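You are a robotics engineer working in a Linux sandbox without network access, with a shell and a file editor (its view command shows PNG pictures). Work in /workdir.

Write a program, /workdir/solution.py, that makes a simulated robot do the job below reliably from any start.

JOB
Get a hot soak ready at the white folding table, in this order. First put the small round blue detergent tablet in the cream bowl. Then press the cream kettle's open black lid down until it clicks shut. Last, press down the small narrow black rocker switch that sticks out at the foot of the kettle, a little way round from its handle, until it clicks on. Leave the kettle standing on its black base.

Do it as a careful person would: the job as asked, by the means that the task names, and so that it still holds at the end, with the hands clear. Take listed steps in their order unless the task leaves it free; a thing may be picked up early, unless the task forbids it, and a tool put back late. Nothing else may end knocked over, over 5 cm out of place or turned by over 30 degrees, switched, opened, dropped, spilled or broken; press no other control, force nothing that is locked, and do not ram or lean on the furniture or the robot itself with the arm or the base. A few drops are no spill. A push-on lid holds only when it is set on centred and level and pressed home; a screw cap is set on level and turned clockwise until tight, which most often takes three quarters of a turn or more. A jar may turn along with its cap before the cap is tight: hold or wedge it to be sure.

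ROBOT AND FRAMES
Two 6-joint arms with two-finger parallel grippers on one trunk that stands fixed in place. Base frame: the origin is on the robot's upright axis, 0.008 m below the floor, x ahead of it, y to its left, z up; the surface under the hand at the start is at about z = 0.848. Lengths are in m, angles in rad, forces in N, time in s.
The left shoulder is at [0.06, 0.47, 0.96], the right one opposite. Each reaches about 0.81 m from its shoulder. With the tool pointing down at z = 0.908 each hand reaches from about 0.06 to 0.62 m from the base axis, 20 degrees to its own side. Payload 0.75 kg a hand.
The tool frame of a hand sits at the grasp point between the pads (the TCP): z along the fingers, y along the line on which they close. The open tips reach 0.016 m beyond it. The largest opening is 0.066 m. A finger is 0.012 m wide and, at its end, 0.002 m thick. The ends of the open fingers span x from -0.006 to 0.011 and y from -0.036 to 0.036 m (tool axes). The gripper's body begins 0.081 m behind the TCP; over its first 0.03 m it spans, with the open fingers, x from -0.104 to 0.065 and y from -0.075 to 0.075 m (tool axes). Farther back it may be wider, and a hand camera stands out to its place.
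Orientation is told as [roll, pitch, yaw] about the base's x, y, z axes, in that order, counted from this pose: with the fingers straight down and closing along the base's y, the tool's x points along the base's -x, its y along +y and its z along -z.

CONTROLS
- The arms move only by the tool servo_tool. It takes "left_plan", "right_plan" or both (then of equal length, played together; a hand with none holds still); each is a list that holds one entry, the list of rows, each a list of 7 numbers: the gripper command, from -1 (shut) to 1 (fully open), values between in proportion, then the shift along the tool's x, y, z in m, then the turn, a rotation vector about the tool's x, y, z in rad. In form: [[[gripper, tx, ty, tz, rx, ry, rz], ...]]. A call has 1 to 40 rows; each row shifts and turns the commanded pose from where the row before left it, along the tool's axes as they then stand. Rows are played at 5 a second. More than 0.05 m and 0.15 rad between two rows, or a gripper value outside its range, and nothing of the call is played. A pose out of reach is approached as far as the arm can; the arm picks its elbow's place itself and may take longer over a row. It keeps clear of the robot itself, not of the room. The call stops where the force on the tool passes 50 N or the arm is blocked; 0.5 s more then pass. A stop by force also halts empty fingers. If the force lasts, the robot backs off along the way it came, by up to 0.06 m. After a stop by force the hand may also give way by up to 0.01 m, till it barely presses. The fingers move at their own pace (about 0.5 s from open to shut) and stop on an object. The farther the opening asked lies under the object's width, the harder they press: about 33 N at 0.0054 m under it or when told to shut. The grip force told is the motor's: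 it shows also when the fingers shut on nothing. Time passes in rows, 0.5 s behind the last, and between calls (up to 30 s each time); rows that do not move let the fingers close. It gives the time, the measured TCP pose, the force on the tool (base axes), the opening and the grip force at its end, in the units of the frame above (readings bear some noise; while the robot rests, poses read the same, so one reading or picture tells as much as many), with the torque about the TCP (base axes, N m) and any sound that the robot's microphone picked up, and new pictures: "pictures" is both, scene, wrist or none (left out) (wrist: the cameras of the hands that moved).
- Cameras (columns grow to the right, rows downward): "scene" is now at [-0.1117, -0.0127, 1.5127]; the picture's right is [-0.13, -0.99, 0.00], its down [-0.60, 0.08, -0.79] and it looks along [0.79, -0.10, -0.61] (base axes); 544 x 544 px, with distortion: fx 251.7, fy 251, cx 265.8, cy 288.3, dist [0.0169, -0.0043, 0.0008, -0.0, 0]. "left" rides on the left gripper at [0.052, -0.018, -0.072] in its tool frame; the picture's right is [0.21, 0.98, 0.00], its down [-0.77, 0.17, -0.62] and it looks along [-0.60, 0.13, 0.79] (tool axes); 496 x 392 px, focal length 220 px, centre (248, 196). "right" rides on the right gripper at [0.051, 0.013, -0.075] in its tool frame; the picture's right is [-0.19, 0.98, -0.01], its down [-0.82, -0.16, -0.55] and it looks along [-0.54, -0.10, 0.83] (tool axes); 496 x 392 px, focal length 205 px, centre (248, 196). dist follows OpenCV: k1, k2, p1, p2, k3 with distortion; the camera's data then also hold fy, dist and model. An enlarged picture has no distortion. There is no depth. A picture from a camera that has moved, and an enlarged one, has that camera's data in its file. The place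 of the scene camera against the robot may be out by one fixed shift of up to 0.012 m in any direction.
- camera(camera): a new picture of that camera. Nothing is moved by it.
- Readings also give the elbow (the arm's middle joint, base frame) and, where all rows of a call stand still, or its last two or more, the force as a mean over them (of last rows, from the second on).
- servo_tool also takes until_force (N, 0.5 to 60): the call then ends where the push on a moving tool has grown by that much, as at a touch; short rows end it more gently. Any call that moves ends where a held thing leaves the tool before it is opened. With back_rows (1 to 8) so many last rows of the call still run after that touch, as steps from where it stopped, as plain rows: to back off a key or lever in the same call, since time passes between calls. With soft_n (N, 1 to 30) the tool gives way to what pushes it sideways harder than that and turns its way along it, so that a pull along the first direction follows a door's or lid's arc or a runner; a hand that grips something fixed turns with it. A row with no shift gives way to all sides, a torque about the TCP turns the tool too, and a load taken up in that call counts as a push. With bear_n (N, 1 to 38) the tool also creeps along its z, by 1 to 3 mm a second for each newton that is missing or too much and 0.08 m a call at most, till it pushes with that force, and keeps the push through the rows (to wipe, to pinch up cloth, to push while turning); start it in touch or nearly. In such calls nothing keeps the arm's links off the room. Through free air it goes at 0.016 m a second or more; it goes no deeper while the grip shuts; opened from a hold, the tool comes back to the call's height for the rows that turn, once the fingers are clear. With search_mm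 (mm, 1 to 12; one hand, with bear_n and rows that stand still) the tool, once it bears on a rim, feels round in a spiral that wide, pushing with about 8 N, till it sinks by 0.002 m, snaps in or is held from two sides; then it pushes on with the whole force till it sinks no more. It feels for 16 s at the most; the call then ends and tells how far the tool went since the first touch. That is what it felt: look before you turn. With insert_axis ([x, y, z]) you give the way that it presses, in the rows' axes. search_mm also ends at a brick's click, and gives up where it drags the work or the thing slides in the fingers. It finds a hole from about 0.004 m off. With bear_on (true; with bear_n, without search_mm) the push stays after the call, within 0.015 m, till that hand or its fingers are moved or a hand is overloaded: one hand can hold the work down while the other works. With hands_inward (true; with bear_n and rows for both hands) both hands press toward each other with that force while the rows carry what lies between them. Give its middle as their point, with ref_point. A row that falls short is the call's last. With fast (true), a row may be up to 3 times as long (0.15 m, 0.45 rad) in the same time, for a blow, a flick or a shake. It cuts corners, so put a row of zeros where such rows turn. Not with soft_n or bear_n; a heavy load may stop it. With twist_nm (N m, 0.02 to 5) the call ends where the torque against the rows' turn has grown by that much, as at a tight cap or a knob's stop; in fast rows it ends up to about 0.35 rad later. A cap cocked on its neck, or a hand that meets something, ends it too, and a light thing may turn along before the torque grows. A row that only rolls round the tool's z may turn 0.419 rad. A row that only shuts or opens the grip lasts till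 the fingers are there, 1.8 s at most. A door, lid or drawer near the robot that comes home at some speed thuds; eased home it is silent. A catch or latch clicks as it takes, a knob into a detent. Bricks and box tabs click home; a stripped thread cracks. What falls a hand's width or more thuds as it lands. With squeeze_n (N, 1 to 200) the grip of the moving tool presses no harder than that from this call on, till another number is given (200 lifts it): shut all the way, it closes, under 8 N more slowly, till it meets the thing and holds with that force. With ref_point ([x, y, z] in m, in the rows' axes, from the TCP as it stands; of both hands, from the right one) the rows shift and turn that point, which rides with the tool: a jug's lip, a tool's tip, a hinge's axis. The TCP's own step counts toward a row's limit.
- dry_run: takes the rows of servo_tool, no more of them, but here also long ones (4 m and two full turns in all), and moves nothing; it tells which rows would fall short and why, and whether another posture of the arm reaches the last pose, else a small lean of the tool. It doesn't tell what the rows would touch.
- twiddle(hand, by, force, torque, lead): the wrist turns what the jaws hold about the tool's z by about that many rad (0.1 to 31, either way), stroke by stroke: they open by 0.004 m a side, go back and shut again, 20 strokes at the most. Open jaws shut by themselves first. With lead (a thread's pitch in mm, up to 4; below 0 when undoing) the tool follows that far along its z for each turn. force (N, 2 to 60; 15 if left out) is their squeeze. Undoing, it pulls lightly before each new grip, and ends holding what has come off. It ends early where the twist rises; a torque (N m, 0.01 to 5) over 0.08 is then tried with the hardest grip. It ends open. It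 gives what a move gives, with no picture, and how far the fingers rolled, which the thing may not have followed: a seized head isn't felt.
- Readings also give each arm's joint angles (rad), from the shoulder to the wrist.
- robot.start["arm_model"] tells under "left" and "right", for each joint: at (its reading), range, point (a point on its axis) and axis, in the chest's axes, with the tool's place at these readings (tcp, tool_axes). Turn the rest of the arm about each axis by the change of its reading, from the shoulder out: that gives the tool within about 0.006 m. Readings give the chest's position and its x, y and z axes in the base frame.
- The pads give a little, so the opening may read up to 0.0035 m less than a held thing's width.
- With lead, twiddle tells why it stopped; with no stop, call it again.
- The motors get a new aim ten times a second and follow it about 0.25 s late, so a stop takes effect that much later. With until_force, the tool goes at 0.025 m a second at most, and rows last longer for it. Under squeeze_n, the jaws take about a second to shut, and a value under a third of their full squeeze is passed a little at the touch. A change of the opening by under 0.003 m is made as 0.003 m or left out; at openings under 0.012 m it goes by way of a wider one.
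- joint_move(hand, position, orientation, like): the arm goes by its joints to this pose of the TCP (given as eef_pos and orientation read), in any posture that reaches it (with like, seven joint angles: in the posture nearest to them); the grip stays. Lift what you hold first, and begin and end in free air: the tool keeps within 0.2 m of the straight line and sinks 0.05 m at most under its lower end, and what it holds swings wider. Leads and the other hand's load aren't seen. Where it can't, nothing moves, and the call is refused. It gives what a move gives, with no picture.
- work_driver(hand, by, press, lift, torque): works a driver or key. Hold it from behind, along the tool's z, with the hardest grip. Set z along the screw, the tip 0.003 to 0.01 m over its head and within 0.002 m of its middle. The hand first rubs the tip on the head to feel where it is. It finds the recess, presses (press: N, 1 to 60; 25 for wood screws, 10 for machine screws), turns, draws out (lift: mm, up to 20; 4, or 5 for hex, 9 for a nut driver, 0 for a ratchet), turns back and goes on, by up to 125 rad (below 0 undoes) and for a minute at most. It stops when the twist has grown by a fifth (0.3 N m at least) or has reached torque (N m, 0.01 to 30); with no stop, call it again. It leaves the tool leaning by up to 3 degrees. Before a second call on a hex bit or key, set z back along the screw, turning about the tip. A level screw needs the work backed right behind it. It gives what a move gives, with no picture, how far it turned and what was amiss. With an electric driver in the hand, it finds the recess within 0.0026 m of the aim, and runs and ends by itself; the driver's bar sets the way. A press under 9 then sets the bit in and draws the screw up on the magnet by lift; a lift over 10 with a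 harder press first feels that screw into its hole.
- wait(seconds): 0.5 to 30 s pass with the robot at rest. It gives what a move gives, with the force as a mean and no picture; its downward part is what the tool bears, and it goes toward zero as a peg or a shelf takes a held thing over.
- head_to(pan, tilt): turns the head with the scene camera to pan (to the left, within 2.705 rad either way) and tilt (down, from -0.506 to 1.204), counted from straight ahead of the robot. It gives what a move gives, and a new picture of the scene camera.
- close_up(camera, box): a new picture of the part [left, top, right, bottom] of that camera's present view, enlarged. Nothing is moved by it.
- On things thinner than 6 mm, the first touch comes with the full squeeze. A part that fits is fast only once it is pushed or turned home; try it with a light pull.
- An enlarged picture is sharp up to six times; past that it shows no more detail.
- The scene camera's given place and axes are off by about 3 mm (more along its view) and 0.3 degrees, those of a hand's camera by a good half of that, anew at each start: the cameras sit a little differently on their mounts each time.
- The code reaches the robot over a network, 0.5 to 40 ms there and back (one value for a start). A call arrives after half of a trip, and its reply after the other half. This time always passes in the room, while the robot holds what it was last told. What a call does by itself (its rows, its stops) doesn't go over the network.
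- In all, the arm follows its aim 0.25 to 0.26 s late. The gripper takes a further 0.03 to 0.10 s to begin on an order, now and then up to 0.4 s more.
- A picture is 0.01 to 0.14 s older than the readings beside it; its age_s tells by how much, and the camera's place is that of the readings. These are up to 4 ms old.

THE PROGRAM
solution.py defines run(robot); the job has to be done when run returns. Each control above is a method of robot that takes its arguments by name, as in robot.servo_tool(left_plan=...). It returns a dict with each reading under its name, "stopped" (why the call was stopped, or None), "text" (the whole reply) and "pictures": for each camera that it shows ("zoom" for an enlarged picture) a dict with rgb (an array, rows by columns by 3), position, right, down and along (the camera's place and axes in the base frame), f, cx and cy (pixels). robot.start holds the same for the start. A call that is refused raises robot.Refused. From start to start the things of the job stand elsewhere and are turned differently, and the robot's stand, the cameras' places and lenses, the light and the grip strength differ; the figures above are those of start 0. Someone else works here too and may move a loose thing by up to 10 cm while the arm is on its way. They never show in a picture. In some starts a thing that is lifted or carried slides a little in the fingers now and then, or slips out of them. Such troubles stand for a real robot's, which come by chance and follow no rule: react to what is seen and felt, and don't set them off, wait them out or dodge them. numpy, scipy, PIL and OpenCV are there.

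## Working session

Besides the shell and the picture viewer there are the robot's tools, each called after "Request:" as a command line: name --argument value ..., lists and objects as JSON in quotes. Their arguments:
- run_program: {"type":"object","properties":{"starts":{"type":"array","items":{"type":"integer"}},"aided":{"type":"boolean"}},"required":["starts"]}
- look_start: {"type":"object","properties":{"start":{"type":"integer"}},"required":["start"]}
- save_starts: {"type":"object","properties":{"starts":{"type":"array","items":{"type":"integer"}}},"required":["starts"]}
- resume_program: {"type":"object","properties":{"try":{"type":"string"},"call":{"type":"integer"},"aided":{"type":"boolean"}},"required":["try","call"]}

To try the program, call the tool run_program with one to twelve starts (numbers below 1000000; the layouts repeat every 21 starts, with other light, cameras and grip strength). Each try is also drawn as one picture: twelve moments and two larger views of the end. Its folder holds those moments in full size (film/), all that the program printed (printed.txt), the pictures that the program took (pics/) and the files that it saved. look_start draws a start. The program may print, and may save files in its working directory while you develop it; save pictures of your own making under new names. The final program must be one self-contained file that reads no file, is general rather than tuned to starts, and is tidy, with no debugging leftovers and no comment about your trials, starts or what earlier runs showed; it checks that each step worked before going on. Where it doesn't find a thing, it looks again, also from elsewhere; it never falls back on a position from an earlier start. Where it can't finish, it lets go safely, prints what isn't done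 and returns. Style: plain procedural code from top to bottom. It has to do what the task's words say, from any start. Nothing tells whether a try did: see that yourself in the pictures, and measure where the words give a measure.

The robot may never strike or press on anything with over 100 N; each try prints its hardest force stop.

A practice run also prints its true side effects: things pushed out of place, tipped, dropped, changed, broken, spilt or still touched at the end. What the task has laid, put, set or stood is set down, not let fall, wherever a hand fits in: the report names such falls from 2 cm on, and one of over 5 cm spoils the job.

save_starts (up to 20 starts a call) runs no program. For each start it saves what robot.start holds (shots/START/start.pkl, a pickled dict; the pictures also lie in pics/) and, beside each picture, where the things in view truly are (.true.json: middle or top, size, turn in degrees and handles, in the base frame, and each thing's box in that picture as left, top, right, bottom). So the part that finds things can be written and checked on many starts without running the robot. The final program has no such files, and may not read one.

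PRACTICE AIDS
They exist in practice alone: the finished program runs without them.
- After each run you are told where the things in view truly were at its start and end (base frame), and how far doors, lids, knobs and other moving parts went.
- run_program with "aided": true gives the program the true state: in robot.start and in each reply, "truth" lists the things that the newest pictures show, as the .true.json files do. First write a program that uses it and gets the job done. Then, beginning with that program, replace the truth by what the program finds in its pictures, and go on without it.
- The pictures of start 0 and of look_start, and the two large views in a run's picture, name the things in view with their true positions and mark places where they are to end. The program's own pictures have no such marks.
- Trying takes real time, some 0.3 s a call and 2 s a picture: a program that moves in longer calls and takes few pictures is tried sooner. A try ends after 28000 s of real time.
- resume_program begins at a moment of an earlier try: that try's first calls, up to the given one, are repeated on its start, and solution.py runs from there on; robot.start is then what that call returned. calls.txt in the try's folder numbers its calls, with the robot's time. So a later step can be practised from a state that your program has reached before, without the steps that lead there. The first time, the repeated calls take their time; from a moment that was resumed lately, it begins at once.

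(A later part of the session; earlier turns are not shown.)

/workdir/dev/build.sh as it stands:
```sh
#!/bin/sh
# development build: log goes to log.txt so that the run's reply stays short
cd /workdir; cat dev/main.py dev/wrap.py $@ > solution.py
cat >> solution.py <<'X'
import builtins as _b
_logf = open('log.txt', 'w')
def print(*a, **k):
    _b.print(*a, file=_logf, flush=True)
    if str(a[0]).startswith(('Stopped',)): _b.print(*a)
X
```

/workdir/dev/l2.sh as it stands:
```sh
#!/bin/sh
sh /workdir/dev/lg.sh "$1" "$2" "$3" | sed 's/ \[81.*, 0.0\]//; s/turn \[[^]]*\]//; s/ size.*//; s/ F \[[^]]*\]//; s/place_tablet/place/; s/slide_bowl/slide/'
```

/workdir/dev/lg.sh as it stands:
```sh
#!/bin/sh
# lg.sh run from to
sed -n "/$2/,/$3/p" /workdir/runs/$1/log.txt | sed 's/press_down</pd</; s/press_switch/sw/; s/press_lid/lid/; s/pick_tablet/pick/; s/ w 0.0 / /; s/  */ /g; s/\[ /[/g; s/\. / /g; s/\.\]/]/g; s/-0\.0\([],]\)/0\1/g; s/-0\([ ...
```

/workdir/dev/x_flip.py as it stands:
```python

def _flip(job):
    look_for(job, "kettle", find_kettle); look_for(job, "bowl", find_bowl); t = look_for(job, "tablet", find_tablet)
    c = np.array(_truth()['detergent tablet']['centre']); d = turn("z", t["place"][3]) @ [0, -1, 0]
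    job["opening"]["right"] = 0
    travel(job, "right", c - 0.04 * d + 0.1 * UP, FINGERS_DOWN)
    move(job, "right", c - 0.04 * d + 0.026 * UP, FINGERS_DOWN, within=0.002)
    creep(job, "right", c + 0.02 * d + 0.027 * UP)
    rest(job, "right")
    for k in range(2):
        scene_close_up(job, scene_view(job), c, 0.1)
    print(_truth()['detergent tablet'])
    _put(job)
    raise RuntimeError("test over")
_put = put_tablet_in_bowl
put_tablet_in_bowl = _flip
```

```bash
cd /workdir && d=$(ls runs | tail -1); echo $d; sh dev/l2.sh $d find_tablet cpu | awk '!/creep|pd</ || NR%4==0' | cut -c1-170; sh dev/build.sh dev/x_flip.py
```

```text
017_start27
8 find_tablet blue: [0.4344 -0.3151 0.84 2.8848 0.9137 0.9936]  match 0.98 TIPPED 1.6 ERR [5 3 5]
 9 63.1 r travel<pick [0.4338 -0.3196 0.9941] err [-3 -4 10] lean 1 L -2 w 0.0548
 10 63.8 r move<travel [0.4387 -0.3154 0.9851] err [-1 -4 12] lean 1 L 0 w 0.0548
11 sight_tablet blue: [0.4345 -0.319 0.8411 -0.1689 0.9137 1 ]  match 1.00 TIPPED 1.6 ERR [5 -1 6]
 12 66.3 r move<pick [0.44 -0.3154 0.9208] err [2 1 13] lean 1 L 5 w 0.0548
 13 67.0 r move<pick [0.4378 -0.3187 0.917 ] err [2 1 10] lean 1 L 3 w 0.0548
14 sight_tablet blue: [0.4326 -0.3147 0.8428 -0.1726 0.9123 1 ]  match 0.96 TIPPED 1.6 ERR [4 3 8]
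 15 68.3 r move<pick [0.4363 -0.3169 0.8972] err [4 -1 14] lean 1 L 6 w 0.0548 tab-tcp [-7 -1 -40] foot 0.835 tilt 90
16 sight_tablet blue: [0.4327 -0.3216 0.8348 2.8999 0.9099 1 ]  match 0.96 TIPPED 1.6 ERR [4 -4 0]
 17 70.0 r move<pick [0.4359 -0.3214 0.8628] err [4 0 14] lean 1 L 6 w 0.0548 tab-tcp [-7 3 -6] foot 0.835 tilt 90
18 sight_tablet blue: [0.432 -0.3123 0.8399 -0.1695 0.9208 1 ]  match 0.85 TIPPED 1.6 ERR [3 6 5]
 19 71.4 r move<pick [0.4283 -0.3167 0.8715] err [-2 -4 -4] lean 1 L -8 w 0.0548 tab-tcp [1 -1 -15] foot 0.835 tilt 90
 20 72.3 r move<pick [0.4334 -0.3127 0.8854] err [-2 -3 -5] lean 1 L -8 w 0.0548 tab-tcp [-4 -5 -28] foot 0.835 tilt 90
 21 73.0 r move<pick [0.4337 -0.3122 0.8879] err [-2 -2 -5] lean 1 L -8 w 0.0548 tab-tcp [-5 -6 -31] foot 0.835 tilt 90
22 sight_tablet blue: [0.433 -0.3219 0.8359 2.8996 0.9208 1 ]  match 1.00 TIPPED 1.6 ERR [4 -4 1]
 23 74.3 r move<pick [0.4367 -0.3205 0.8897] err [-1 0 -2] lean 1 L -1 w 0.0548 tab-tcp [-8 3 -33] foot 0.835 tilt 90
24 sight_tablet blue: [0.4326 -0.3139 0.8412 -0.1698 0.9194 1 ]  match 0.92 TIPPED 1.6 ERR [4 4 6]
 25 75.2 r move<pick [0.4357 -0.3183 0.8897] err [0 -4 -3] lean 1 L -6 w 0.0548 tab-tcp [-7 0 -33] foot 0.835 tilt 90
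 26 75.9 r move<pick [0.4341 -0.3149 0.8897] err [-1 -4 -3] lean 1 L -7 w 0.0548 tab-tcp [-5 -3 -33] foot 0.835 tilt 90
27 sight_tablet blue: [0.4333 -0.3219 0.8355 2.9017 0.9121 1 ]  match 1.00 TIPPED 1.6 ERR [4 -4 1]
 28 77.2 r move<pick [0.4369 -0.3191 0.8893] err [0 0 1] lean 1 L 0 w 0.0548 tab-tcp [-8 1 -32] foot 0.835 tilt 90
 29 77.9 r move<pick [0.4356 -0.3218 0.8874] err [0 0 -1] lean 1 L -2 w 0.0548 tab-tcp [-7 4 -30] foot 0.835 tilt 90
30 sight_tablet blue: [0.4325 -0.3137 0.8411 -0.1684 0.9198 1 ]  match 0.96 TIPPED 1.6 ERR [3 4 6]
 31 78.9 r move<pick [0.4342 -0.3186 0.8879] err [-1 -4 -4] lean 1 L -8 w 0.0548 tab-tcp [-5 1 -31] foot 0.835 tilt 90
 32 79.6 r move<pick [0.4356 -0.3143 0.8906] err [0 -4 -2] lean 1 L -7 w 0.0548 tab-tcp [-7 -4 -34] foot 0.835 tilt 90
33 sight_tablet blue: [0.4334 -0.3221 0.8349 2.9026 0.9123 1 ]  match 0.94 TIPPED 1.6 ERR [4 -4 0]
 34 80.8 r move<pick [0.4364 -0.319 0.8881] err [1 0 1] lean 1 L 0 w 0.0548 tab-tcp [-7 1 -31] foot 0.835 tilt 90
 35 81.5 r move<pick [0.4366 -0.322 0.8868] err [1 0 0] lean 1 L -1 w 0.0548 tab-tcp [-8 4 -30] foot 0.835 tilt 90
36 sight_tablet blue: [0.4327 -0.3135 0.8405 -0.1706 0.9208 1 ]  match 0.95 TIPPED 1.6 ERR [4 5 6]
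 37 82.5 r move<pick [0.434 -0.3182 0.8866] err [0 -4 -4] lean 1 L -7 w 0.0548 tab-tcp [-5 0 -30] foot 0.835 tilt 90
 38 83.2 r move<pick [0.4345 -0.3143 0.8886] err [0 -3 -2] lean 1 L -7 w 0.0548 tab-tcp [-6 -4 -32] foot 0.835 tilt 90
39 sight_tablet blue: [0.4333 -0.3217 0.8357 2.9004 0.913 1 ]  match 1.00 TIPPED 1.6 ERR [4 -4 1]
 40 84.5 r move<pick [0.437 -0.319 0.8887] err [1 0 1] lean 1 L 0 w 0.0548 tab-tcp [-8 1 -32] foot 0.835 tilt 90
 41 85.2 r move<pick [0.436 -0.3226 0.8863] err [1 -1 -1] lean 1 L 0 w 0.0548 tab-tcp [-7 5 -29] foot 0.835 tilt 90
42 sight_tablet blue: [0.4324 -0.3138 0.8404 -0.171 0.9196 1 ]  match 0.98 TIPPED 1.6 ERR [3 4 5]
 43 86.2 r move<pick [0.4329 -0.3173 0.8867] err [-1 -4 -5] lean 1 L -8 w 0.0548 tab-tcp [-4 -1 -30] foot 0.835 tilt 90
 44 86.9 r move<pick [0.4343 -0.3155 0.8888] err [-1 -4 -3] lean 1 L -8 w 0.0548 tab-tcp [-5 -3 -32] foot 0.835 tilt 90
45 sight_tablet blue: [0.4337 -0.3222 0.8356 2.9023 0.9133 1 ]  match 1.00 TIPPED 1.6 ERR [5 -4 1]
 46 88.2 r move<pick [0.4369 -0.3185 0.8893] err [0 0 1] lean 1 L 0 w 0.0548 tab-tcp [-8 1 -32] foot 0.835 tilt 90
 47 89.0 r move<pick [0.4365 -0.3224 0.8879] err [0 0 0] lean 1 L -1 w 0.0548 tab-tcp [-8 4 -31] foot 0.835 tilt 90
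48 sight_tablet blue: [0.4327 -0.3139 0.8405 -0.1693 0.9198 1 ]  match 0.95 TIPPED 1.6 ERR [4 4 5]
 49 90.9 r lift<rest [0.4355 -0.3225 0.96 ] err [-1 -1 -6] lean 1 L -8 w 0.0548
 50 93.5 r travel<rest [0.301 -0.4695 1.1587] err [1 1 -1] lean 0 L -8 w 0.0548
52 find_kettle black: [0.5576 0.0861 0.8405 0.075 1.0081 1.0062]  match 0.88 lid 1.4 ERR sw [5 1 0] hinge [4 3 2]
54 find_bowl cream: [0.6184 -0.2251 0.8405 0 1 0.9977]  match 0.95 
57 find_tablet blue: [0.4341 -0.3149 0.8405 2.8863 0.9144 0.9932]  match 0.92 TIPPED 1.6 ERR [5 3 5]
 58 97.8 r travel<pick [0.4322 -0.3183 0.9947] err [-3 -4 10] lean 1 L -2 w 0.0548
 59 98.5 r move<travel [0.4372 -0.3123 0.9874] err [-1 -2 14] lean 1 L 4 w 0.0548
60 sight_tablet blue: [0.4363 -0.3242 0.828 2.9387 0.9144 1 ]  match 1.00 TIPPED 1.6 ERR [7 -6 -7]
 61 101.2 r move<pick [0.4418 -0.3225 0.9072] err [2 1 15] lean 1 L 5 w 0.0548 tab-tcp [-13 5 -50] foot 0.835 tilt 90
 62 101.9 r move<pick [0.4398 -0.3239 0.9039] err [3 1 11] lean 1 L 3 w 0.0548 tab-tcp [-11 6 -47] foot 0.835 tilt 90
63 sight_tablet blue: [0.4336 -0.3151 0.8375 -0.169 0.9315 1 ]  match 0.96 TIPPED 1.6 ERR [5 3 2]
 64 103.0 r move<pick [0.4376 -0.3191 0.89 ] err [4 -2 14] lean 1 L 5 w 0.0548 tab-tcp [-9 1 -33] foot 0.835 tilt 90
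 65 103.7 r move<pick [0.4366 -0.3163 0.8897] err [4 -2 14] lean 1 L 5 w 0.0548 tab-tcp [-8 -2 -33] foot 0.835 tilt 90
66 sight_tablet blue: [0.4334 -0.3218 0.8348 2.8991 0.9185 1 ]  match 1.00 TIPPED 1.6 ERR [4 -4 0]
 67 105.5 r move<pick [0.4354 -0.3199 0.8632] err [4 1 14] lean 1 L 6 w 0.0548 tab-tcp [-6 2 -6] foot 0.835 tilt 90
68 sight_tablet blue: [0.4323 -0.3126 0.8388 -0.1753 0.9222 1 ]  match 0.72 TIPPED 1.6 ERR [3 5 4]
 69 106.8 r move<pick [0.4298 -0.3178 0.869 ] err [-1 -4 -6] lean 1 L -9 w 0.0548 tab-tcp [-1 0 -12] foot 0.835 tilt 90
 70 107.7 r move<pick [0.4342 -0.3139 0.886 ] err [-1 -4 -5] lean 1 L -8 w 0.0548 tab-tcp [-5 -4 -29] foot 0.835 tilt 90
71 sight_tablet blue: [0.4332 -0.3218 0.8363 2.8939 0.9222 1 ]  match 0.98 TIPPED 1.6 ERR [4 -4 1]
 72 109.0 r move<pick [0.4368 -0.3186 0.8885] err [1 0 -2] lean 1 L -1 w 0.0548 tab-tcp [-8 1 -31] foot 0.835 tilt 90
 73 109.8 r move<pick [0.4368 -0.3213 0.8894] err [2 0 -1] lean 1 L -1 w 0.0548 tab-tcp [-8 3 -32] foot 0.835 tilt 90
74 sight_tablet blue: [0.4325 -0.3137 0.8409 -0.1683 0.9201 1 ]  match 0.91 TIPPED 1.6 ERR [3 4 6]
 75 110.7 r move<pick [0.4351 -0.317 0.89 ] err [2 -2 -2] lean 1 L -4 w 0.0548 tab-tcp [-6 -1 -33] foot 0.835 tilt 90
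76 sight_tablet blue: [0.4335 -0.322 0.8343 2.9088 0.9138 1 ]  match 0.96 TIPPED 1.6 ERR [4 -4 -1]
 77 112.0 r move<pick [0.4358 -0.3201 0.8881] err [2 0 1] lean 1 L 1 w 0.0548 tab-tcp [-7 2 -31] foot 0.835 tilt 90
78 sight_tablet blue: [0.4339 -0.323 0.8329 2.9048 0.9228 1 ]  match 0.92 TIPPED 1.6 ERR [5 -5 -2]
 79 113.7 r move<pick [0.4379 -0.3232 0.8735] err [3 1 14] lean 1 L 5 w 0.0548 tab-tcp [-9 5 -17] foot 0.835 tilt 90
 80 114.4 r move<pick [0.4377 -0.3232 0.8637] err [4 1 14] lean 1 L 5 w 0.0548 tab-tcp [-9 5 -7] foot 0.835 tilt 90
81 sight_tablet blue: [0.4324 -0.3129 0.8386 -0.1769 0.9248 1 ]  match 0.93 TIPPED 1.6 ERR [3 5 4]
 82 115.8 r move<pick [0.4291 -0.318 0.8701] err [-1 -3 -4] lean 1 L -8 w 0.0548 tab-tcp [0 0 -13] foot 0.835 tilt 90
 83 116.7 r move<pick [0.4339 -0.3142 0.885 ] err [-1 -3 -4] lean 1 L -9 w 0.0548 tab-tcp [-5 -4 -28] foot 0.835 tilt 90
84 sight_tablet blue: [0.4332 -0.322 0.8357 2.8971 0.9248 1 ]  match 1.00 TIPPED 1.6 ERR [4 -4 1]
 85 118.0 r move<pick [0.4361 -0.3193 0.8863] err [-1 0 -3] lean 1 L -4 w 0.0548 tab-tcp [-7 1 -29] foot 0.835 tilt 90
 86 118.7 r move<pick [0.4372 -0.3222 0.8868] err [1 0 -3] lean 1 L -3 w 0.0548 tab-tcp [-8 4 -30] foot 0.835 tilt 90
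87 sight_tablet blue: [0.4326 -0.3136 0.8411 -0.1655 0.921 1 ]  match 0.95 TIPPED 1.6 ERR [4 4 6]
 88 119.6 r move<pick [0.4344 -0.3173 0.8893] err [0 -3 -5] lean 1 L -5 w 0.0548 tab-tcp [-5 -1 -32] foot 0.835 tilt 90
 89 120.3 r move<pick [0.4347 -0.3149 0.8911] err [0 -3 -3] lean 1 L -7 w 0.0548 tab-tcp [-6 -3 -34] foot 0.835 tilt 90
90 sight_tablet blue: [0.4335 -0.322 0.835 2.9058 0.9135 1 ]  match 0.96 TIPPED 1.6 ERR [5 -4 0]
 91 121.6 r move<pick [0.4382 -0.319 0.8907] err [2 1 3] lean 1 L 1 w 0.0548 tab-tcp [-9 1 -34] foot 0.835 tilt 90
 92 122.3 r move<pick [0.436 -0.3225 0.8855] err [2 0 2] lean 1 L 2 w 0.0548 tab-tcp [-7 5 -28] foot 0.835 tilt 90
93 sight_tablet blue: [0.4325 -0.3137 0.8405 -0.1716 0.9219 1 ]  match 0.93 TIPPED 1.6 ERR [3 4 5]
 94 123.2 r move<pick [0.4331 -0.3171 0.8857] err [0 -3 -3] lean 1 L -8 w 0.0548 tab-tcp [-4 -1 -29] foot 0.835 tilt 90
 95 124.0 r move<pick [0.4339 -0.3148 0.8894] err [-1 -3 -3] lean 1 L -7 w 0.0548 tab-tcp [-5 -3 -32] foot 0.835 tilt 90
96 sight_tablet blue: [0.433 -0.3213 0.8367 2.8994 0.9144 1 ]  match 1.00 TIPPED 1.6 ERR [4 -3 2]
 97 126.0 r lift<rest [0.434 -0.3138 0.9588] err [-1 -2 -6] lean 1 L -7 w 0.0548
 98 128.6 r travel<rest [0.3 -0.4699 1.1603] err [0 0 0] lean 0 L -7 w 0.0548
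100 find_kettle black: [0.5612 0.0866 0.8367 0.0749 1.0132 1.0067]  match 0.88 lid 1.4 ERR sw [9 2 -3] hinge [8 4 -1]
102 find_bowl cream: [0.6225 -0.2261 0.8367 0 1.0059 0.9973]  match 0.92 
105 find_tablet blue: [0.4371 -0.3165 0.8367 2.8912 0.9108 0.9925]  match 0.98 TIPPED 1.6 ERR [8 2 2]
 106 132.7 r travel<pick [0.4328 -0.3266 0.9904] err [-2 -5 9] lean 1 L -2 w 0.0548
 107 133.4 r move<travel [0.4371 -0.3201 0.9828] err [-1 -3 11] lean 1 L 2 w 0.0548
108 sight_tablet blue: [0.4372 -0.3139 0.8355 6.0295 0.9108 1 ]  match 1.00 TIPPED 1.6 ERR [8 4 1]
 109 135.9 r move<pick [0.4444 -0.3124 0.9153] err [4 -1 13] lean 2 L 6 w 0.0548
 110 136.6 r move<pick [0.4404 -0.3138 0.9105] err [4 -1 8] lean 1 L 4 w 0.0548 tab-tcp [-11 -4 -53] foot 0.835 tilt 90
111 sight_tablet blue: [0.4338 -0.3231 0.831 2.9067 0.9124 1 ]  match 0.96 TIPPED 1.6 ERR [5 -5 -4]
 112 138.3 r move<pick [0.4357 -0.3218 0.8869] err [3 1 14] lean 2 L 6 w 0.0548 tab-tcp [-7 4 -30] foot 0.835 tilt 90
 113 139.0 r move<pick [0.437 -0.3236 0.8834] err [4 1 15] lean 2 L 5 w 0.0548 tab-tcp [-8 6 -26] foot 0.835 tilt 90
114 sight_tablet blue: [0.4327 -0.3139 0.8394 -0.1656 0.9186 1 ]  match 0.93 TIPPED 1.6 ERR [4 4 4]
 115 139.9 r move<pick [0.4326 -0.3193 0.8828] err [2 -4 9] lean 1 L -3 w 0.0548 tab-tcp [-4 1 -26] foot 0.835 tilt 90
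 116 140.6 r move<pick [0.4341 -0.3151 0.8875] err [1 -3 8] lean 1 L -3 w 0.0548 tab-tcp [-5 -3 -30] foot 0.835 tilt 90
117 sight_tablet blue: [0.433 -0.3212 0.8378 2.9019 0.9071 1 ]  match 1.00 TIPPED 1.6 ERR [4 -3 3]
 118 141.9 r move<pick [0.4357 -0.3189 0.8878] err [2 0 8] lean 1 L 0 w 0.0548 tab-tcp [-7 1 -31] foot 0.835 tilt 90
119 sight_tablet blue: [0.4321 -0.3134 0.8423 -0.1665 0.9093 1 ]  match 0.83 TIPPED 1.6 ERR [3 5 7]
 120 142.9 r move<pick [0.4331 -0.3179 0.8881] err [0 -4 4] lean 1 L -4 w 0.0548 tab-tcp [-4 0 -31] foot 0.835 tilt 90
 121 143.6 r move<pick [0.4346 -0.3139 0.8908] err [0 -3 7] lean 1 L -3 w 0.0548 tab-tcp [-6 -4 -34] foot 0.835 tilt 90
122 sight_tablet blue: [0.4329 -0.3217 0.8362 2.9077 0.9033 1 ]  match 1.00 TIPPED 1.6 ERR [4 -4 1]
 123 144.8 r move<pick [0.4377 -0.3187 0.8908] err [3 0 11] lean 1 L 4 w 0.0548 tab-tcp [-9 1 -34] foot 0.835 tilt 90
 124 145.6 r move<pick [0.4357 -0.3216 0.8862] err [3 0 10] lean 1 L 4 w 0.0548 tab-tcp [-7 4 -29] foot 0.835 tilt 90
125 sight_tablet blue: [0.4325 -0.3138 0.8404 -0.173 0.9115 1 ]  match 0.98 TIPPED 1.6 ERR [3 4 5]
 126 146.5 r move<pick [0.4332 -0.3184 0.8859] err [1 -4 6] lean 1 L -4 w 0.0548 tab-tcp [-4 0 -29] foot 0.835 tilt 90
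 127 147.2 r move<pick [0.4346 -0.315 0.8901] err [1 -4 6] lean 1 L -4 w 0.0548 tab-tcp [-6 -3 -33] foot 0.835 tilt 90
128 sight_tablet blue: [0.4331 -0.3212 0.8368 2.9073 0.9058 1 ]  match 0.96 TIPPED 1.6 ERR [4 -3 2]
 129 148.5 r move<pick [0.4366 -0.318 0.8904] err [2 0 10] lean 1 L 3 w 0.0548 tab-tcp [-8 0 -33] foot 0.835 tilt 90
 130 149.2 r move<pick [0.4365 -0.321 0.8885] err [3 0 8] lean 1 L 3 w 0.0548 tab-tcp [-8 3 -31] foot 0.835 tilt 90
131 sight_tablet blue: [0.4321 -0.3134 0.8424 -0.1683 0.9107 1 ]  match 0.94 TIPPED 1.6 ERR [3 5 7]
 132 150.2 r move<pick [0.4337 -0.3175 0.8884] err [2 -3 4] lean 1 L -1 w 0.0548 tab-tcp [-5 -1 -31] foot 0.835 tilt 90
 133 150.9 r move<pick [0.4335 -0.3143 0.89 ] err [1 -3 6] lean 1 L -4 w 0.0548 tab-tcp [-5 -4 -33] foot 0.835 tilt 90
134 sight_tablet blue: [0.4331 -0.322 0.8362 2.9042 0.9031 1 ]  match 0.94 TIPPED 1.6 ERR [4 -4 1]
 135 152.2 r move<pick [0.4361 -0.3192 0.8902] err [2 1 10] lean 1 L 1 w 0.0548 tab-tcp [-7 1 -33] foot 0.835 tilt 90
 136 152.9 r move<pick [0.4367 -0.3219 0.8894] err [3 1 9] lean 1 L 2 w 0.0548 tab-tcp [-8 4 -32] foot 0.835 tilt 90
137 sight_tablet blue: [0.4325 -0.3138 0.8416 -0.1694 0.9116 1 ]  match 0.94 TIPPED 1.6 ERR [3 4 7]
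 138 153.9 r move<pick [0.4348 -0.3175 0.8893] err [3 -2 7] lean 1 L -2 w 0.0548 tab-tcp [-6 -1 -32] foot 0.835 tilt 90
 139 154.6 r move<pick [0.434 -0.3155 0.8894] err [2 -3 7] lean 1 L -4 w 0.0548 tab-tcp [-5 -3 -32] foot 0.835 tilt 90
140 sight_tablet blue: [0.4325 -0.3214 0.8368 2.899 0.9042 1 ]  match 0.98 TIPPED 1.6 ERR [4 -3 2]
 141 155.9 r move<pick [0.4359 -0.3186 0.8893] err [3 1 9] lean 1 L 3 w 0.0548 tab-tcp [-7 1 -32] foot 0.835 tilt 90
 142 156.6 r move<pick [0.4346 -0.3214 0.8873] err [2 1 7] lean 1 L 2 w 0.0548 tab-tcp [-6 3 -30] foot 0.835 tilt 90
143 sight_tablet blue: [0.4322 -0.3134 0.8416 -0.1732 0.9107 1 ]  match 0.94 TIPPED 1.6 ERR [3 5 7]
 144 157.5 r move<pick [0.4334 -0.3179 0.8886] err [1 -3 4] lean 1 L -5 w 0.0548 tab-tcp [-4 0 -32] foot 0.835 tilt 90
 145 158.2 r move<pick [0.4342 -0.313 0.8906] err [1 -1 6] lean 1 L -3 w 0.0548 tab-tcp [-5 -5 -34] foot 0.835 tilt 90
146 sight_tablet blue: [0.4331 -0.3213 0.837 2.9035 0.9041 1 ]  match 1.00 TIPPED 1.6 ERR [4 -3 2]
 147 160.4 r lift<rest [0.434 -0.3129 0.951 ] err [1 -1 -5] lean 1 L -8 w 0.0548
 148 162.9 r travel<rest [0.3008 -0.4703 1.162 ] err [1 0 2] lean 0 L -8 w 0.0548
150 find_kettle black: [0.5611 0.0866 0.837 0.075 1.0131 1.0063]  match 0.88 lid 1.4 ERR sw [8 2 -3] hinge [7 4 -1]
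152 find_bowl cream: [0.6223 -0.2262 0.837 0 1.0045 0.9982]  match 0.97 
155 find_tablet blue: [0.4372 -0.3166 0.837 2.8902 0.9154 0.9932]  match 1.00 TIPPED 1.6 ERR [8 1 2]
 156 167.1 r travel<pick [0.4332 -0.3258 0.992 ] err [-3 -4 11] lean 1 L -3 w 0.0548
 157 167.8 r move<travel [0.4386 -0.3207 0.984 ] err [0 -2 14] lean 1 L 3 w 0.0548
158 sight_tablet blue: [0.4376 -0.314 0.8349 6.0375 0.9154 1 ]  match 1.00 TIPPED 1.6 ERR [9 4 0]
 159 170.2 r move<pick [0.4431 -0.3129 0.9129] err [3 -1 14] lean 1 L 6 w 0.0548 tab-tcp [-14 -5 -56] foot 0.835 tilt 90
 160 171.0 r move<pick [0.4407 -0.3139 0.9097] err [3 0 10] lean 1 L 5 w 0.0548 tab-tcp [-12 -4 -53] foot 0.835 tilt 90
161 sight_tablet blue: [0.4342 -0.3228 0.8311 2.8989 0.9182 1 ]  match 0.96 TIPPED 1.6 ERR [5 -5 -4]
< truncated lines 144-209 >
...0
232 sight_tablet blue: [0.432 -0.3135 0.8421 -0.1664 0.9062 1 ]  match 0.93 TIPPED 1.6 ERR [3 4 7]
 233 219.0 r move<pick [0.432 -0.3184 0.8882] err [0 -4 6] lean 0 L -5 w 0.0548 tab-tcp [-3 0 -31] foot 0.835 tilt 90
 234 219.7 r move<pick [0.4344 -0.3143 0.892 ] err [0 -3 9] lean 1 L -4 w 0.0548 tab-tcp [-5 -4 -35] foot 0.835 tilt 90
235 sight_tablet blue: [0.4331 -0.3217 0.8367 2.902 0.9007 1 ]  match 1.00 TIPPED 1.6 ERR [4 -4 2]
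 236 221.0 r move<pick [0.4382 -0.318 0.8923] err [3 1 15] lean 1 L 5 w 0.0548 tab-tcp [-9 0 -35] foot 0.835 tilt 90
 237 221.7 r move<pick [0.4363 -0.3223 0.8865] err [3 0 14] lean 1 L 4 w 0.0548 tab-tcp [-7 4 -29] foot 0.835 tilt 90
238 sight_tablet blue: [0.4318 -0.3136 0.8418 -0.1683 0.908 1 ]  match 0.96 TIPPED 1.6 ERR [3 4 7]
 239 223.6 r lift<rest [0.4331 -0.3236 0.9488] err [0 -1 -4] lean 1 L -8 w 0.0548
 240 224.6 r lift<rest [0.4332 -0.3237 0.9661] err [0 -1 -5] lean 1 L -8 w 0.0548
 241 227.1 r travel<rest [0.3012 -0.4681 1.1611] err [1 2 1] lean 0 L -8 w 0.0548
243 find_kettle black: [0.5561 0.0858 0.8418 0.0748 1.0057 1.0065]  match 0.88 lid 1.4 ERR sw [4 0 1] hinge [3 3 2]
245 find_bowl cream: [0.6167 -0.2245 0.8418 0 0.998 0.9994]  match 0.97 
248 find_tablet blue: [0.433 -0.3142 0.8418 2.8952 0.8996 0.9924]  match 1.00 TIPPED 1.6 ERR [4 4 7]
 249 231.5 r travel<pick [0.4328 -0.3183 0.9976] err [-2 -4 12] lean 1 L -2 w 0.0548
 250 232.4 r move<travel [0.4383 -0.3125 0.9879] err [2 -2 14] lean 2 L 5 w 0.0548
251 sight_tablet blue: [0.4362 -0.3247 0.8289 2.9387 0.8996 1 ]  match 1.00 TIPPED 1.6 ERR [7 -7 -6]
 252 235.1 r move<pick [0.4385 -0.3233 0.9076] err [2 0 15] lean 2 L 5 w 0.0548 tab-tcp [-10 5 -51] foot 0.835 tilt 90
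253 sight_tablet blue: [0.4337 -0.3151 0.8391 -0.1687 0.9171 1 ]  match 0.92 TIPPED 1.6 ERR [5 3 4]
 254 236.3 r move<pick [0.4383 -0.3176 0.8887] err [4 -2 15] lean 2 L 6 w 0.0548 tab-tcp [-9 0 -32] foot 0.835 tilt 90
255 sight_tablet blue: [0.4322 -0.3126 0.8427 -0.169 0.9033 1 ]  match 0.87 TIPPED 1.6 ERR [3 5 8]
 256 237.4 r move<pick [0.4347 -0.3129 0.8706] err [5 -2 15] lean 2 L 6 w 0.0548 tab-tcp [-6 -5 -14] foot 0.835 tilt 90
257 sight_tablet blue: [0.4327 -0.3218 0.8358 2.9117 0.8984 1 ]  match 0.92 TIPPED 1.6 ERR [4 -4 1]
 258 239.0 r move<pick [0.431 -0.3211 0.8701] err [0 -1 -1] lean 1 L -5 w 0.0548 tab-tcp [-2 3 -13] foot 0.835 tilt 90
 259 239.9 r move<pick [0.4322 -0.3236 0.8794] err [-2 -2 -4] lean 1 L -9 w 0.0548 tab-tcp [-3 6 -22] foot 0.835 tilt 90
 260 240.6 r move<pick [0.4341 -0.3228 0.883 ] err [-1 -2 -5] lean 1 L -8 w 0.0548 tab-tcp [-5 5 -26] foot 0.835 tilt 90
261 sight_tablet blue: [0.432 -0.3129 0.8434 -0.1713 0.8984 1 ]  match 0.95 TIPPED 1.6 ERR [3 5 8]
 262 241.8 r move<pick [0.4354 -0.3157 0.8934] err [0 -4 -5] lean 1 L -8 w 0.0548 tab-tcp [-6 -2 -36] foot 0.835 tilt 90
263 sight_tablet blue: [0.4333 -0.3219 0.8353 2.9092 0.8974 1 ]  match 0.92 TIPPED 1.6 ERR [4 -4 0]
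 264 243.2 r move<pick [0.4371 -0.3185 0.8913] err [1 0 1] lean 1 L 0 w 0.0548 tab-tcp [-8 1 -34] foot 0.835 tilt 90
 265 243.9 r move<pick [0.4356 -0.3222 0.8862] err [1 -1 1] lean 1 L 0 w 0.0548 tab-tcp [-7 4 -29] foot 0.835 tilt 90
266 sight_tablet blue: [0.4316 -0.3136 0.842 -0.1691 0.9084 1 ]  match 0.96 TIPPED 1.6 ERR [3 4 7]
 267 244.9 r move<pick [0.4337 -0.3175 0.8874] err [0 -4 -4] lean 1 L -8 w 0.0548 tab-tcp [-5 -1 -30] foot 0.835 tilt 90
 268 245.6 r move<pick [0.4343 -0.3149 0.8906] err [0 -4 -4] lean 1 L -8 w 0.0548 tab-tcp [-5 -3 -34] foot 0.835 tilt 90
269 sight_tablet blue: [0.4329 -0.3215 0.8373 2.9011 0.8993 1 ]  match 1.00 TIPPED 1.6 ERR [4 -4 2]
 270 246.9 r move<pick [0.4357 -0.3185 0.8898] err [1 0 -2] lean 1 L 0 w 0.0548 tab-tcp [-7 1 -33] foot 0.835 tilt 90
 271 247.6 r move<pick [0.4361 -0.3213 0.8894] err [2 0 -2] lean 1 L -1 w 0.0548 tab-tcp [-7 3 -32] foot 0.835 tilt 90
272 sight_tablet blue: [0.4319 -0.3137 0.843 -0.1696 0.9057 1 ]  match 0.94 TIPPED 1.6 ERR [3 4 8]
 273 248.6 r move<pick [0.4335 -0.3179 0.8903] err [1 -4 -5] lean 1 L -6 w 0.0548 tab-tcp [-5 0 -33] foot 0.835 tilt 90
 274 249.3 r move<pick [0.4327 -0.3158 0.8906] err [-1 -5 -4] lean 1 L -7 w 0.0548 tab-tcp [-4 -2 -34] foot 0.835 tilt 90
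275 sight_tablet blue: [0.4328 -0.3212 0.8372 2.8986 0.898 1 ]  match 0.96 TIPPED 1.6 ERR [4 -3 2]
 276 250.6 r move<pick [0.4344 -0.3194 0.8908] err [-1 -2 -1] lean 1 L -5 w 0.0548 tab-tcp [-5 1 -34] foot 0.835 tilt 90
277 sight_tablet blue: [0.4321 -0.3134 0.8436 -0.1619 0.9058 1 ]  match 0.79 TIPPED 1.6 ERR [3 5 9]
 278 251.6 r move<pick [0.4354 -0.3166 0.8923] err [-1 -5 -2] lean 1 L -8 w 0.0548 tab-tcp [-6 -1 -35] foot 0.835 tilt 90
279 sight_tablet blue: [0.4331 -0.3218 0.8362 2.9106 0.8972 1 ]  match 0.94 TIPPED 1.6 ERR [4 -4 1]
 280 252.9 r move<pick [0.4377 -0.3182 0.8919] err [2 -1 4] lean 1 L 1 w 0.0548 tab-tcp [-9 0 -35] foot 0.835 tilt 90
 281 253.6 r move<pick [0.4357 -0.3226 0.8865] err [1 -2 3] lean 1 L 2 w 0.0548 tab-tcp [-7 5 -29] foot 0.835 tilt 90
282 sight_tablet blue: [0.4321 -0.3135 0.8421 -0.1692 0.9071 1 ]  match 0.95 TIPPED 1.6 ERR [3 4 7]
 283 254.6 r move<pick [0.4329 -0.3172 0.8876] err [0 -5 -2] lean 1 L -7 w 0.0548 tab-tcp [-4 -1 -31] foot 0.835 tilt 90
 284 255.3 r move<pick [0.4339 -0.3146 0.8895] err [-1 -5 0] lean 1 L -7 w 0.0548 tab-tcp [-5 -3 -32] foot 0.835 tilt 90
285 sight_tablet blue: [0.4324 -0.321 0.8378 2.9001 0.8993 1 ]  match 1.00 TIPPED 1.6 ERR [3 -3 3]
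 286 257.3 r lift<rest [0.435 -0.3127 0.9578] err [0 -3 -5] lean 1 L -8 w 0.0548
 287 259.9 r travel<rest [0.3015 -0.4699 1.1595] err [2 0 0] lean 0 L -9 w 0.0548
289 find_kettle black: [0.5603 0.0864 0.8378 0.0749 1.0117 1.0066]  match 0.88 lid 1.4 ERR sw [8 2 -2] hinge [7 4 0]
291 find_bowl cream: [0.6212 -0.2259 0.8378 0 1.0034 0.9992]  match 0.94 
294 find_tablet blue: [0.4362 -0.316 0.8378 2.8915 0.9077 0.993 ]  match 0.96 TIPPED 1.6 ERR [7 2 3]
 295 264.1 r travel<pick [0.4318 -0.3247 0.9938] err [-3 -3 12] lean 1 L -2 w 0.0548
 296 265.1 r move<travel [0.4382 -0.3208 0.9846] err [1 -2 14] lean 1 L 3 w 0.0548
297 sight_tablet blue: [0.4348 -0.3197 0.8377 -0.1878 0.9077 1 ]  match 0.97 TIPPED 1.6 ERR [6 -2 3]
 298 266.9 r move<pick [0.4396 -0.3206 0.9162] err [3 -3 15] lean 1 L 5 w 0.0548
299 sight_tablet blue: [0.433 -0.3149 0.8414 -0.1685 0.9078 1 ]  match 0.96 TIPPED 1.6 ERR [4 3 6]
 300 268.2 r move<pick [0.4369 -0.316 0.8912] err [4 -3 15] lean 1 L 5 w 0.0548 tab-tcp [-8 -2 -34] foot 0.835 tilt 90
301 sight_tablet blue: [0.4329 -0.3219 0.8347 2.9066 0.9029 1 ]  match 0.92 TIPPED 1.6 ERR [4 -4 0]
 302 269.6 r move<pick [0.4344 -0.3199 0.8845] err [3 0 15] lean 1 L 6 w 0.0548 tab-tcp [-5 2 -27] foot 0.835 tilt 90
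303 sight_tablet blue: [0.432 -0.3131 0.8415 -0.1743 0.9119 1 ]  match 0.95 TIPPED 1.6 ERR [3 5 7]
 304 270.5 r move<pick [0.4328 -0.3175 0.8862] err [2 -4 9] lean 1 L -2 w 0.0548 tab-tcp [-4 -1 -29] foot 0.835 tilt 90
 305 271.2 r move<pick [0.4333 -0.3147 0.8898] err [1 -4 9] lean 1 L -3 w 0.0548 tab-tcp [-4 -3 -33] foot 0.835 tilt 90
306 sight_tablet blue: [0.4325 -0.3209 0.8376 2.9051 0.9026 1 ]  match 0.98 TIPPED 1.6 ERR [4 -3 3]
 307 272.5 r move<pick [0.4352 -0.3192 0.8903] err [1 -2 11] lean 1 L 2 w 0.0548 tab-tcp [-6 1 -33] foot 0.835 tilt 90
308 sight_tablet blue: [0.434 -0.3228 0.8335 2.9068 0.908 1 ]  match 0.93 TIPPED 1.6 ERR [5 -5 -2]
 309 274.2 r move<pick [0.4383 -0.3222 0.8649] err [3 -1 15] lean 1 L 6 w 0.0548 tab-tcp [-9 4 -8] foot 0.835 tilt 90
310 sight_tablet blue: [0.4319 -0.3124 0.8401 -0.1771 0.9135 1 ]  match 0.91 TIPPED 1.6 ERR [3 6 5]
 311 275.6 r move<pick [0.4294 -0.3173 0.8711] err [-2 -5 -4] lean 1 L -9 w 0.0548 tab-tcp [0 -1 -14] foot 0.835 tilt 90
 312 276.5 r move<pick [0.4339 -0.3139 0.8857] err [-1 -5 -5] lean 1 L -8 w 0.0548 tab-tcp [-5 -4 -29] foot 0.835 tilt 90
313 sight_tablet blue: [0.4327 -0.3218 0.837 2.8989 0.9135 1 ]  match 0.98 TIPPED 1.6 ERR [4 -4 2]
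 314 277.8 r move<pick [0.4366 -0.3192 0.8891] err [0 -2 -3] lean 1 L -5 w 0.0548 tab-tcp [-8 1 -32] foot 0.835 tilt 90
 315 278.5 r move<pick [0.4365 -0.3214 0.8912] err [1 -2 -1] lean 1 L -1 w 0.0548 tab-tcp [-8 3 -34] foot 0.835 tilt 90
316 sight_tablet blue: [0.4322 -0.3135 0.8423 -0.1725 0.9088 1 ]  match 0.96 TIPPED 1.6 ERR [3 5 7]
 317 279.4 r move<pick [0.4347 -0.3175 0.8912] err [1 -5 -2] lean 1 L -3 w 0.0548 tab-tcp [-6 -1 -34] foot 0.835 tilt 90
 318 280.2 r move<pick [0.4332 -0.315 0.8912] err [0 -5 -2] lean 1 L -8 w 0.0548 tab-tcp [-4 -3 -34] foot 0.835 tilt 90
319 sight_tablet blue: [0.4321 -0.3211 0.8375 2.8968 0.9016 1 ]  match 0.96 TIPPED 1.6 ERR [3 -3 3]
 320 281.4 r move<pick [0.4348 -0.3181 0.8912] err [0 -2 2] lean 1 L -1 w 0.0548 tab-tcp [-6 0 -34] foot 0.835 tilt 90
 321 282.2 r move<pick [0.4359 -0.3207 0.8907] err [2 -1 1] lean 1 L 0 w 0.0548 tab-tcp [-7 3 -34] foot 0.835 tilt 90
322 sight_tablet blue: [0.4321 -0.3134 0.8429 -0.1713 0.9081 1 ]  match 0.94 TIPPED 1.6 ERR [3 5 8]
 323 283.1 r move<pick [0.4343 -0.3168 0.8906] err [1 -4 -1] lean 1 L -5 w 0.0548 tab-tcp [-5 -1 -34] foot 0.835 tilt 90
324 sight_tablet blue: [0.4323 -0.321 0.837 2.9071 0.9008 1 ]  match 0.96 TIPPED 1.6 ERR [3 -3 2]
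 325 284.4 r move<pick [0.4343 -0.3177 0.8898] err [1 0 2] lean 1 L 0 w 0.0548 tab-tcp [-5 0 -33] foot 0.835 tilt 90
 326 285.1 r move<pick [0.4347 -0.3212 0.8886] err [1 -1 1] lean 1 L 0 w 0.0548 tab-tcp [-6 3 -32] foot 0.835 tilt 90
327 sight_tablet blue: [0.4323 -0.3133 0.8422 -0.1697 0.9088 1 ]  match 0.93 TIPPED 1.6 ERR [3 5 7]
 328 286.0 r move<pick [0.4326 -0.3178 0.8893] err [-1 -4 -2] lean 1 L -7 w 0.0548 tab-tcp [-4 0 -32] foot 0.835 tilt 90
 329 286.7 r move<pick [0.4348 -0.315 0.8924] err [-1 -5 1] lean 1 L -6 w 0.0548 tab-tcp [-6 -3 -35] foot 0.835 tilt 90
330 sight_tablet blue: [0.433 -0.3216 0.837 2.9037 0.9017 1 ]  match 1.00 TIPPED 1.6 ERR [4 -4 2]
 331 288.8 r lift<rest [0.436 -0.3132 0.9565] err [1 -3 -5] lean 1 L -8 w 0.0548
 332 291.3 r travel<rest [0.3004 -0.4721 1.1599] err [0 -2 0] lean 0 L -8 w 0.0548
334 find_kettle black: [0.561 0.0865 0.837 0.0751 1.0129 1.0064]  match 0.89 lid 1.4 ERR sw [8 2 -3] hinge [7 4 -1]
336 find_bowl cream: [0.6221 -0.2262 0.837 0 1.0049 0.9978]  match 0.97 
339 find_tablet blue: [0.4371 -0.3165 0.837 2.8897 0.9165 0.9929]  match 0.96 TIPPED 1.6 ERR [8 2 2]
 340 295.4 r travel<pick [0.4328 -0.3259 0.992 ] err [-3 -4 11] lean 1 L -3 w 0.0548
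 341 296.1 r move<travel [0.4385 -0.3207 0.9826] err [0 -2 12] lean 1 L 1 w 0.0548
342 sight_tablet blue: [0.4378 -0.3135 0.8341 6.0217 0.9165 1 ]  match 1.00 TIPPED 1.6 ERR [9 5 -1]
 343 298.6 r move<pick [0.4444 -0.3157 0.9148] err [4 -3 15] lean 1 L 4 w 0.0548 tab-tcp [-15 -2 -58] foot 0.835 tilt 90
 344 299.3 r move<pick [0.4406 -0.3145 0.9109] err [4 -3 11] lean 1 L 4 w 0.0548 tab-tcp [-12 -4 -54] foot 0.835 tilt 90
345 sight_tablet blue: [0.4338 -0.3222 0.8311 2.9017 0.9205 1 ]  match 0.94 TIPPED 1.6 ERR [5 -4 -4]
 346 301.0 r move<pick [0.4366 -0.3203 0.8849] err [4 -1 15] lean 2 L 5 w 0.0548 tab-tcp [-8 2 -28] foot 0.835 tilt 90
347 sight_tablet blue: [0.4327 -0.3136 0.8398 -0.1688 0.9246 1 ]  match 0.91 TIPPED 1.6 ERR [4 4 5]
 348 302.0 r move<pick [0.4345 -0.318 0.8847] err [3 -5 10] lean 1 L 0 w 0.0548 tab-tcp [-6 0 -28] foot 0.835 tilt 90
 349 302.7 r move<pick [0.4324 -0.3147 0.8859] err [1 -4 7] lean 1 L -4 w 0.0548 tab-tcp [-3 -3 -29] foot 0.835 tilt 90
350 sight_tablet blue: [0.433 -0.3216 0.8363 2.9025 0.9128 1 ]  match 1.00 TIPPED 1.6 ERR [4 -4 1]
 351 304.0 r move<pick [0.4354 -0.32 0.8872] err [1 -2 8] lean 1 L -3 w 0.0548 tab-tcp [-6 2 -30] foot 0.835 tilt 90
352 sight_tablet blue: [0.4326 -0.3135 0.8412 -0.1687 0.9175 1 ]  match 0.94 TIPPED 1.6 ERR [4 5 6]
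 353 305.0 r move<pick [0.4356 -0.3172 0.89 ] err [1 -5 6] lean 1 L -3 w 0.0548 tab-tcp [-7 -1 -33] foot 0.835 tilt 90
 354 305.7 r move<pick [0.4348 -0.3147 0.8901] err [1 -5 7] lean 1 L -4 w 0.0548 tab-tcp [-6 -3 -33] foot 0.835 tilt 90
355 sight_tablet blue: [0.433 -0.3214 0.8362 2.8978 0.9109 1 ]  match 0.96 TIPPED 1.6 ERR [4 -3 1]
 356 307.0 r move<pick [0.4368 -0.318 0.8899] err [2 -1 10] lean 1 L 3 w 0.0548 tab-tcp [-8 0 -33] foot 0.835 tilt 90
 357 307.7 r move<pick [0.4348 -0.321 0.8873] err [2 -1 8] lean 1 L 2 w 0.0548 tab-tcp [-6 3 -30] foot 0.835 tilt 90
358 sight_tablet blue: [0.433 -0.3137 0.8394 -0.1637 0.9176 1 ]  match 0.96 TIPPED 1.6 ERR [4 4 4]
 359 308.6 r move<pick [0.4347 -0.3185 0.8884] err [1 -5 7] lean 1 L -4 w 0.0548 tab-tcp [-6 1 -31] foot 0.835 tilt 90
 360 309.4 r move<pick [0.4352 -0.3151 0.89 ] err [1 -5 8] lean 1 L -3 w 0.0548 tab-tcp [-6 -3 -33] foot 0.835 tilt 90
361 sight_tablet blue: [0.4331 -0.3211 0.8363 2.9004 0.9134 1 ]  match 0.98 TIPPED 1.6 ERR [4 -3 1]
 362 310.7 r move<pick [0.437 -0.3178 0.8895] err [2 -1 11] lean 1 L 4 w 0.0548 tab-tcp [-8 0 -32] foot 0.835 tilt 90
 363 311.4 r move<pick [0.4352 -0.3207 0.8868] err [2 -1 9] lean 1 L 3 w 0.0548 tab-tcp [-6 3 -30] foot 0.835 tilt 90
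364 sight_tablet blue: [0.4322 -0.3133 0.8412 -0.1677 0.9176 1 ]  match 0.94 TIPPED 1.6 ERR [3 5 6]
 365 312.3 r move<pick [0.4331 -0.3176 0.8871] err [0 -5 5] lean 1 L -5 w 0.0548 tab-tcp [-4 0 -30] foot 0.835 tilt 90
 366 313.0 r move<pick [0.435 -0.3149 0.8902] err [1 -5 8] lean 1 L -3 w 0.0548 tab-tcp [-6 -3 -33] foot 0.835 tilt 90
367 sight_tablet blue: [0.4334 -0.3217 0.836 2.9037 0.9108 1 ]  match 0.98 TIPPED 1.6 ERR [4 -4 1]
 368 314.3 r move<pick [0.4375 -0.3184 0.8901] err [3 -1 12] lean 1 L 4 w 0.0548 tab-tcp [-9 0 -33] foot 0.835 tilt 90
 369 315.0 r move<pick [0.437 -0.3221 0.888 ] err [3 -2 10] lean 1 L 4 w 0.0548 tab-tcp [-8 4 -31] foot 0.835 tilt 90
370 sight_tablet blue: [0.4324 -0.3136 0.8411 -0.1668 0.9179 1 ]  match 0.93 TIPPED 1.6 ERR [3 4 6]
 371 316.0 r move<pick [0.4346 -0.3164 0.8877] err [3 -4 6] lean 1 L 1 w 0.0548 tab-tcp [-6 -2 -31] foot 0.835 tilt 90
372 sight_tablet blue: [0.4338 -0.3221 0.8333 2.9077 0.911 1 ]  match 0.94 TIPPED 1.6 ERR [5 -4 -2]
 373 317.3 r move<pick [0.4345 -0.3198 0.8861] err [1 -1 9] lean 1 L 4 w 0.0548 tab-tcp [-6 2 -29] foot 0.835 tilt 90
 374 318.0 r move<pick [0.4359 -0.3225 0.8859] err [1 -1 9] lean 1 L 3 w 0.0548 tab-tcp [-7 5 -29] foot 0.835 tilt 90
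375 sight_tablet blue: [0.4332 -0.314 0.8395 -0.1729 0.9216 1 ]  match 0.95 TIPPED 1.6 ERR [4 4 4]
 376 319.0 r move<pick [0.4346 -0.3177 0.8876] err [0 -4 7] lean 1 L -3 w 0.0548 tab-tcp [-6 0 -31] foot 0.835 tilt 90
 377 319.7 r move<pick [0.4346 -0.3148 0.8886] err [0 -4 8] lean 1 L -4 w 0.0548 tab-tcp [-6 -3 -32] foot 0.835 tilt 90
378 sight_tablet blue: [0.4334 -0.3212 0.8363 2.8986 0.9132 1 ]  match 0.98 TIPPED 1.6 ERR [4 -3 1]
 379 321.8 r lift<rest [0.4349 -0.3141 0.9472] err [0 -3 -6] lean 1 L -8 w 0.0548
 380 322.5 r lift<rest [0.4352 -0.3137 0.9613] err [0 -3 -6] lean 1 L -8 w 0.0548
 381 325.1 r travel<rest [0.3007 -0.4705 1.1613] err [1 -1 1] lean 0 L -8 w 0.0548
Stopped: the tablet could not be brought into the bowl Not done: put the tablet in the bowl; shut the kettle's lid; switch the kettle on
cpu 62.9
```

Request:
resume_program --try "014_start27" --call 69 --aided true

```text
start 27: the program ran to its end; ended at 161 s after 130 calls; force stops 0; side effects: starch bowl was pushed out of place; picture: runs/018_start27/film.png
truly, at the start (base frame, m): detergent tablet middle [0.428, -0.336, 0.85], turned -40.0 degrees; kettle lid middle [0.5, 0.078, 1.119], turned to 81.8 degrees (shut 0.0, open 82.0); kettle switch middle [0.49, 0.176, 0.88], turned to 0.0 degrees (shut 0.0, open 14.0)
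truly, at the end (base frame, m): detergent tablet middle [0.627, -0.241, 0.861], turned 4.0 degrees; kettle lid middle [0.5, 0.078, 1.119], turned to 81.8 degrees (shut 0.0, open 82.0); kettle switch middle [0.49, 0.176, 0.88], turned to 0.0 degrees (shut 0.0, open 14.0)
truly, parts that move: kettle lid turns from 0 (shut) to 82 (open) degrees: 81.8 at the start, 81.8 to 81.8 on the way, 81.8 at the end; kettle switch turns from 0 (shut) to 14 (open) degrees: 0 at the start, 0 to 0 on the way, 0 at the end
Stopped: test over. Not done: put the tablet in the bowl; shut the kettle's lid; switch the kettle on
```

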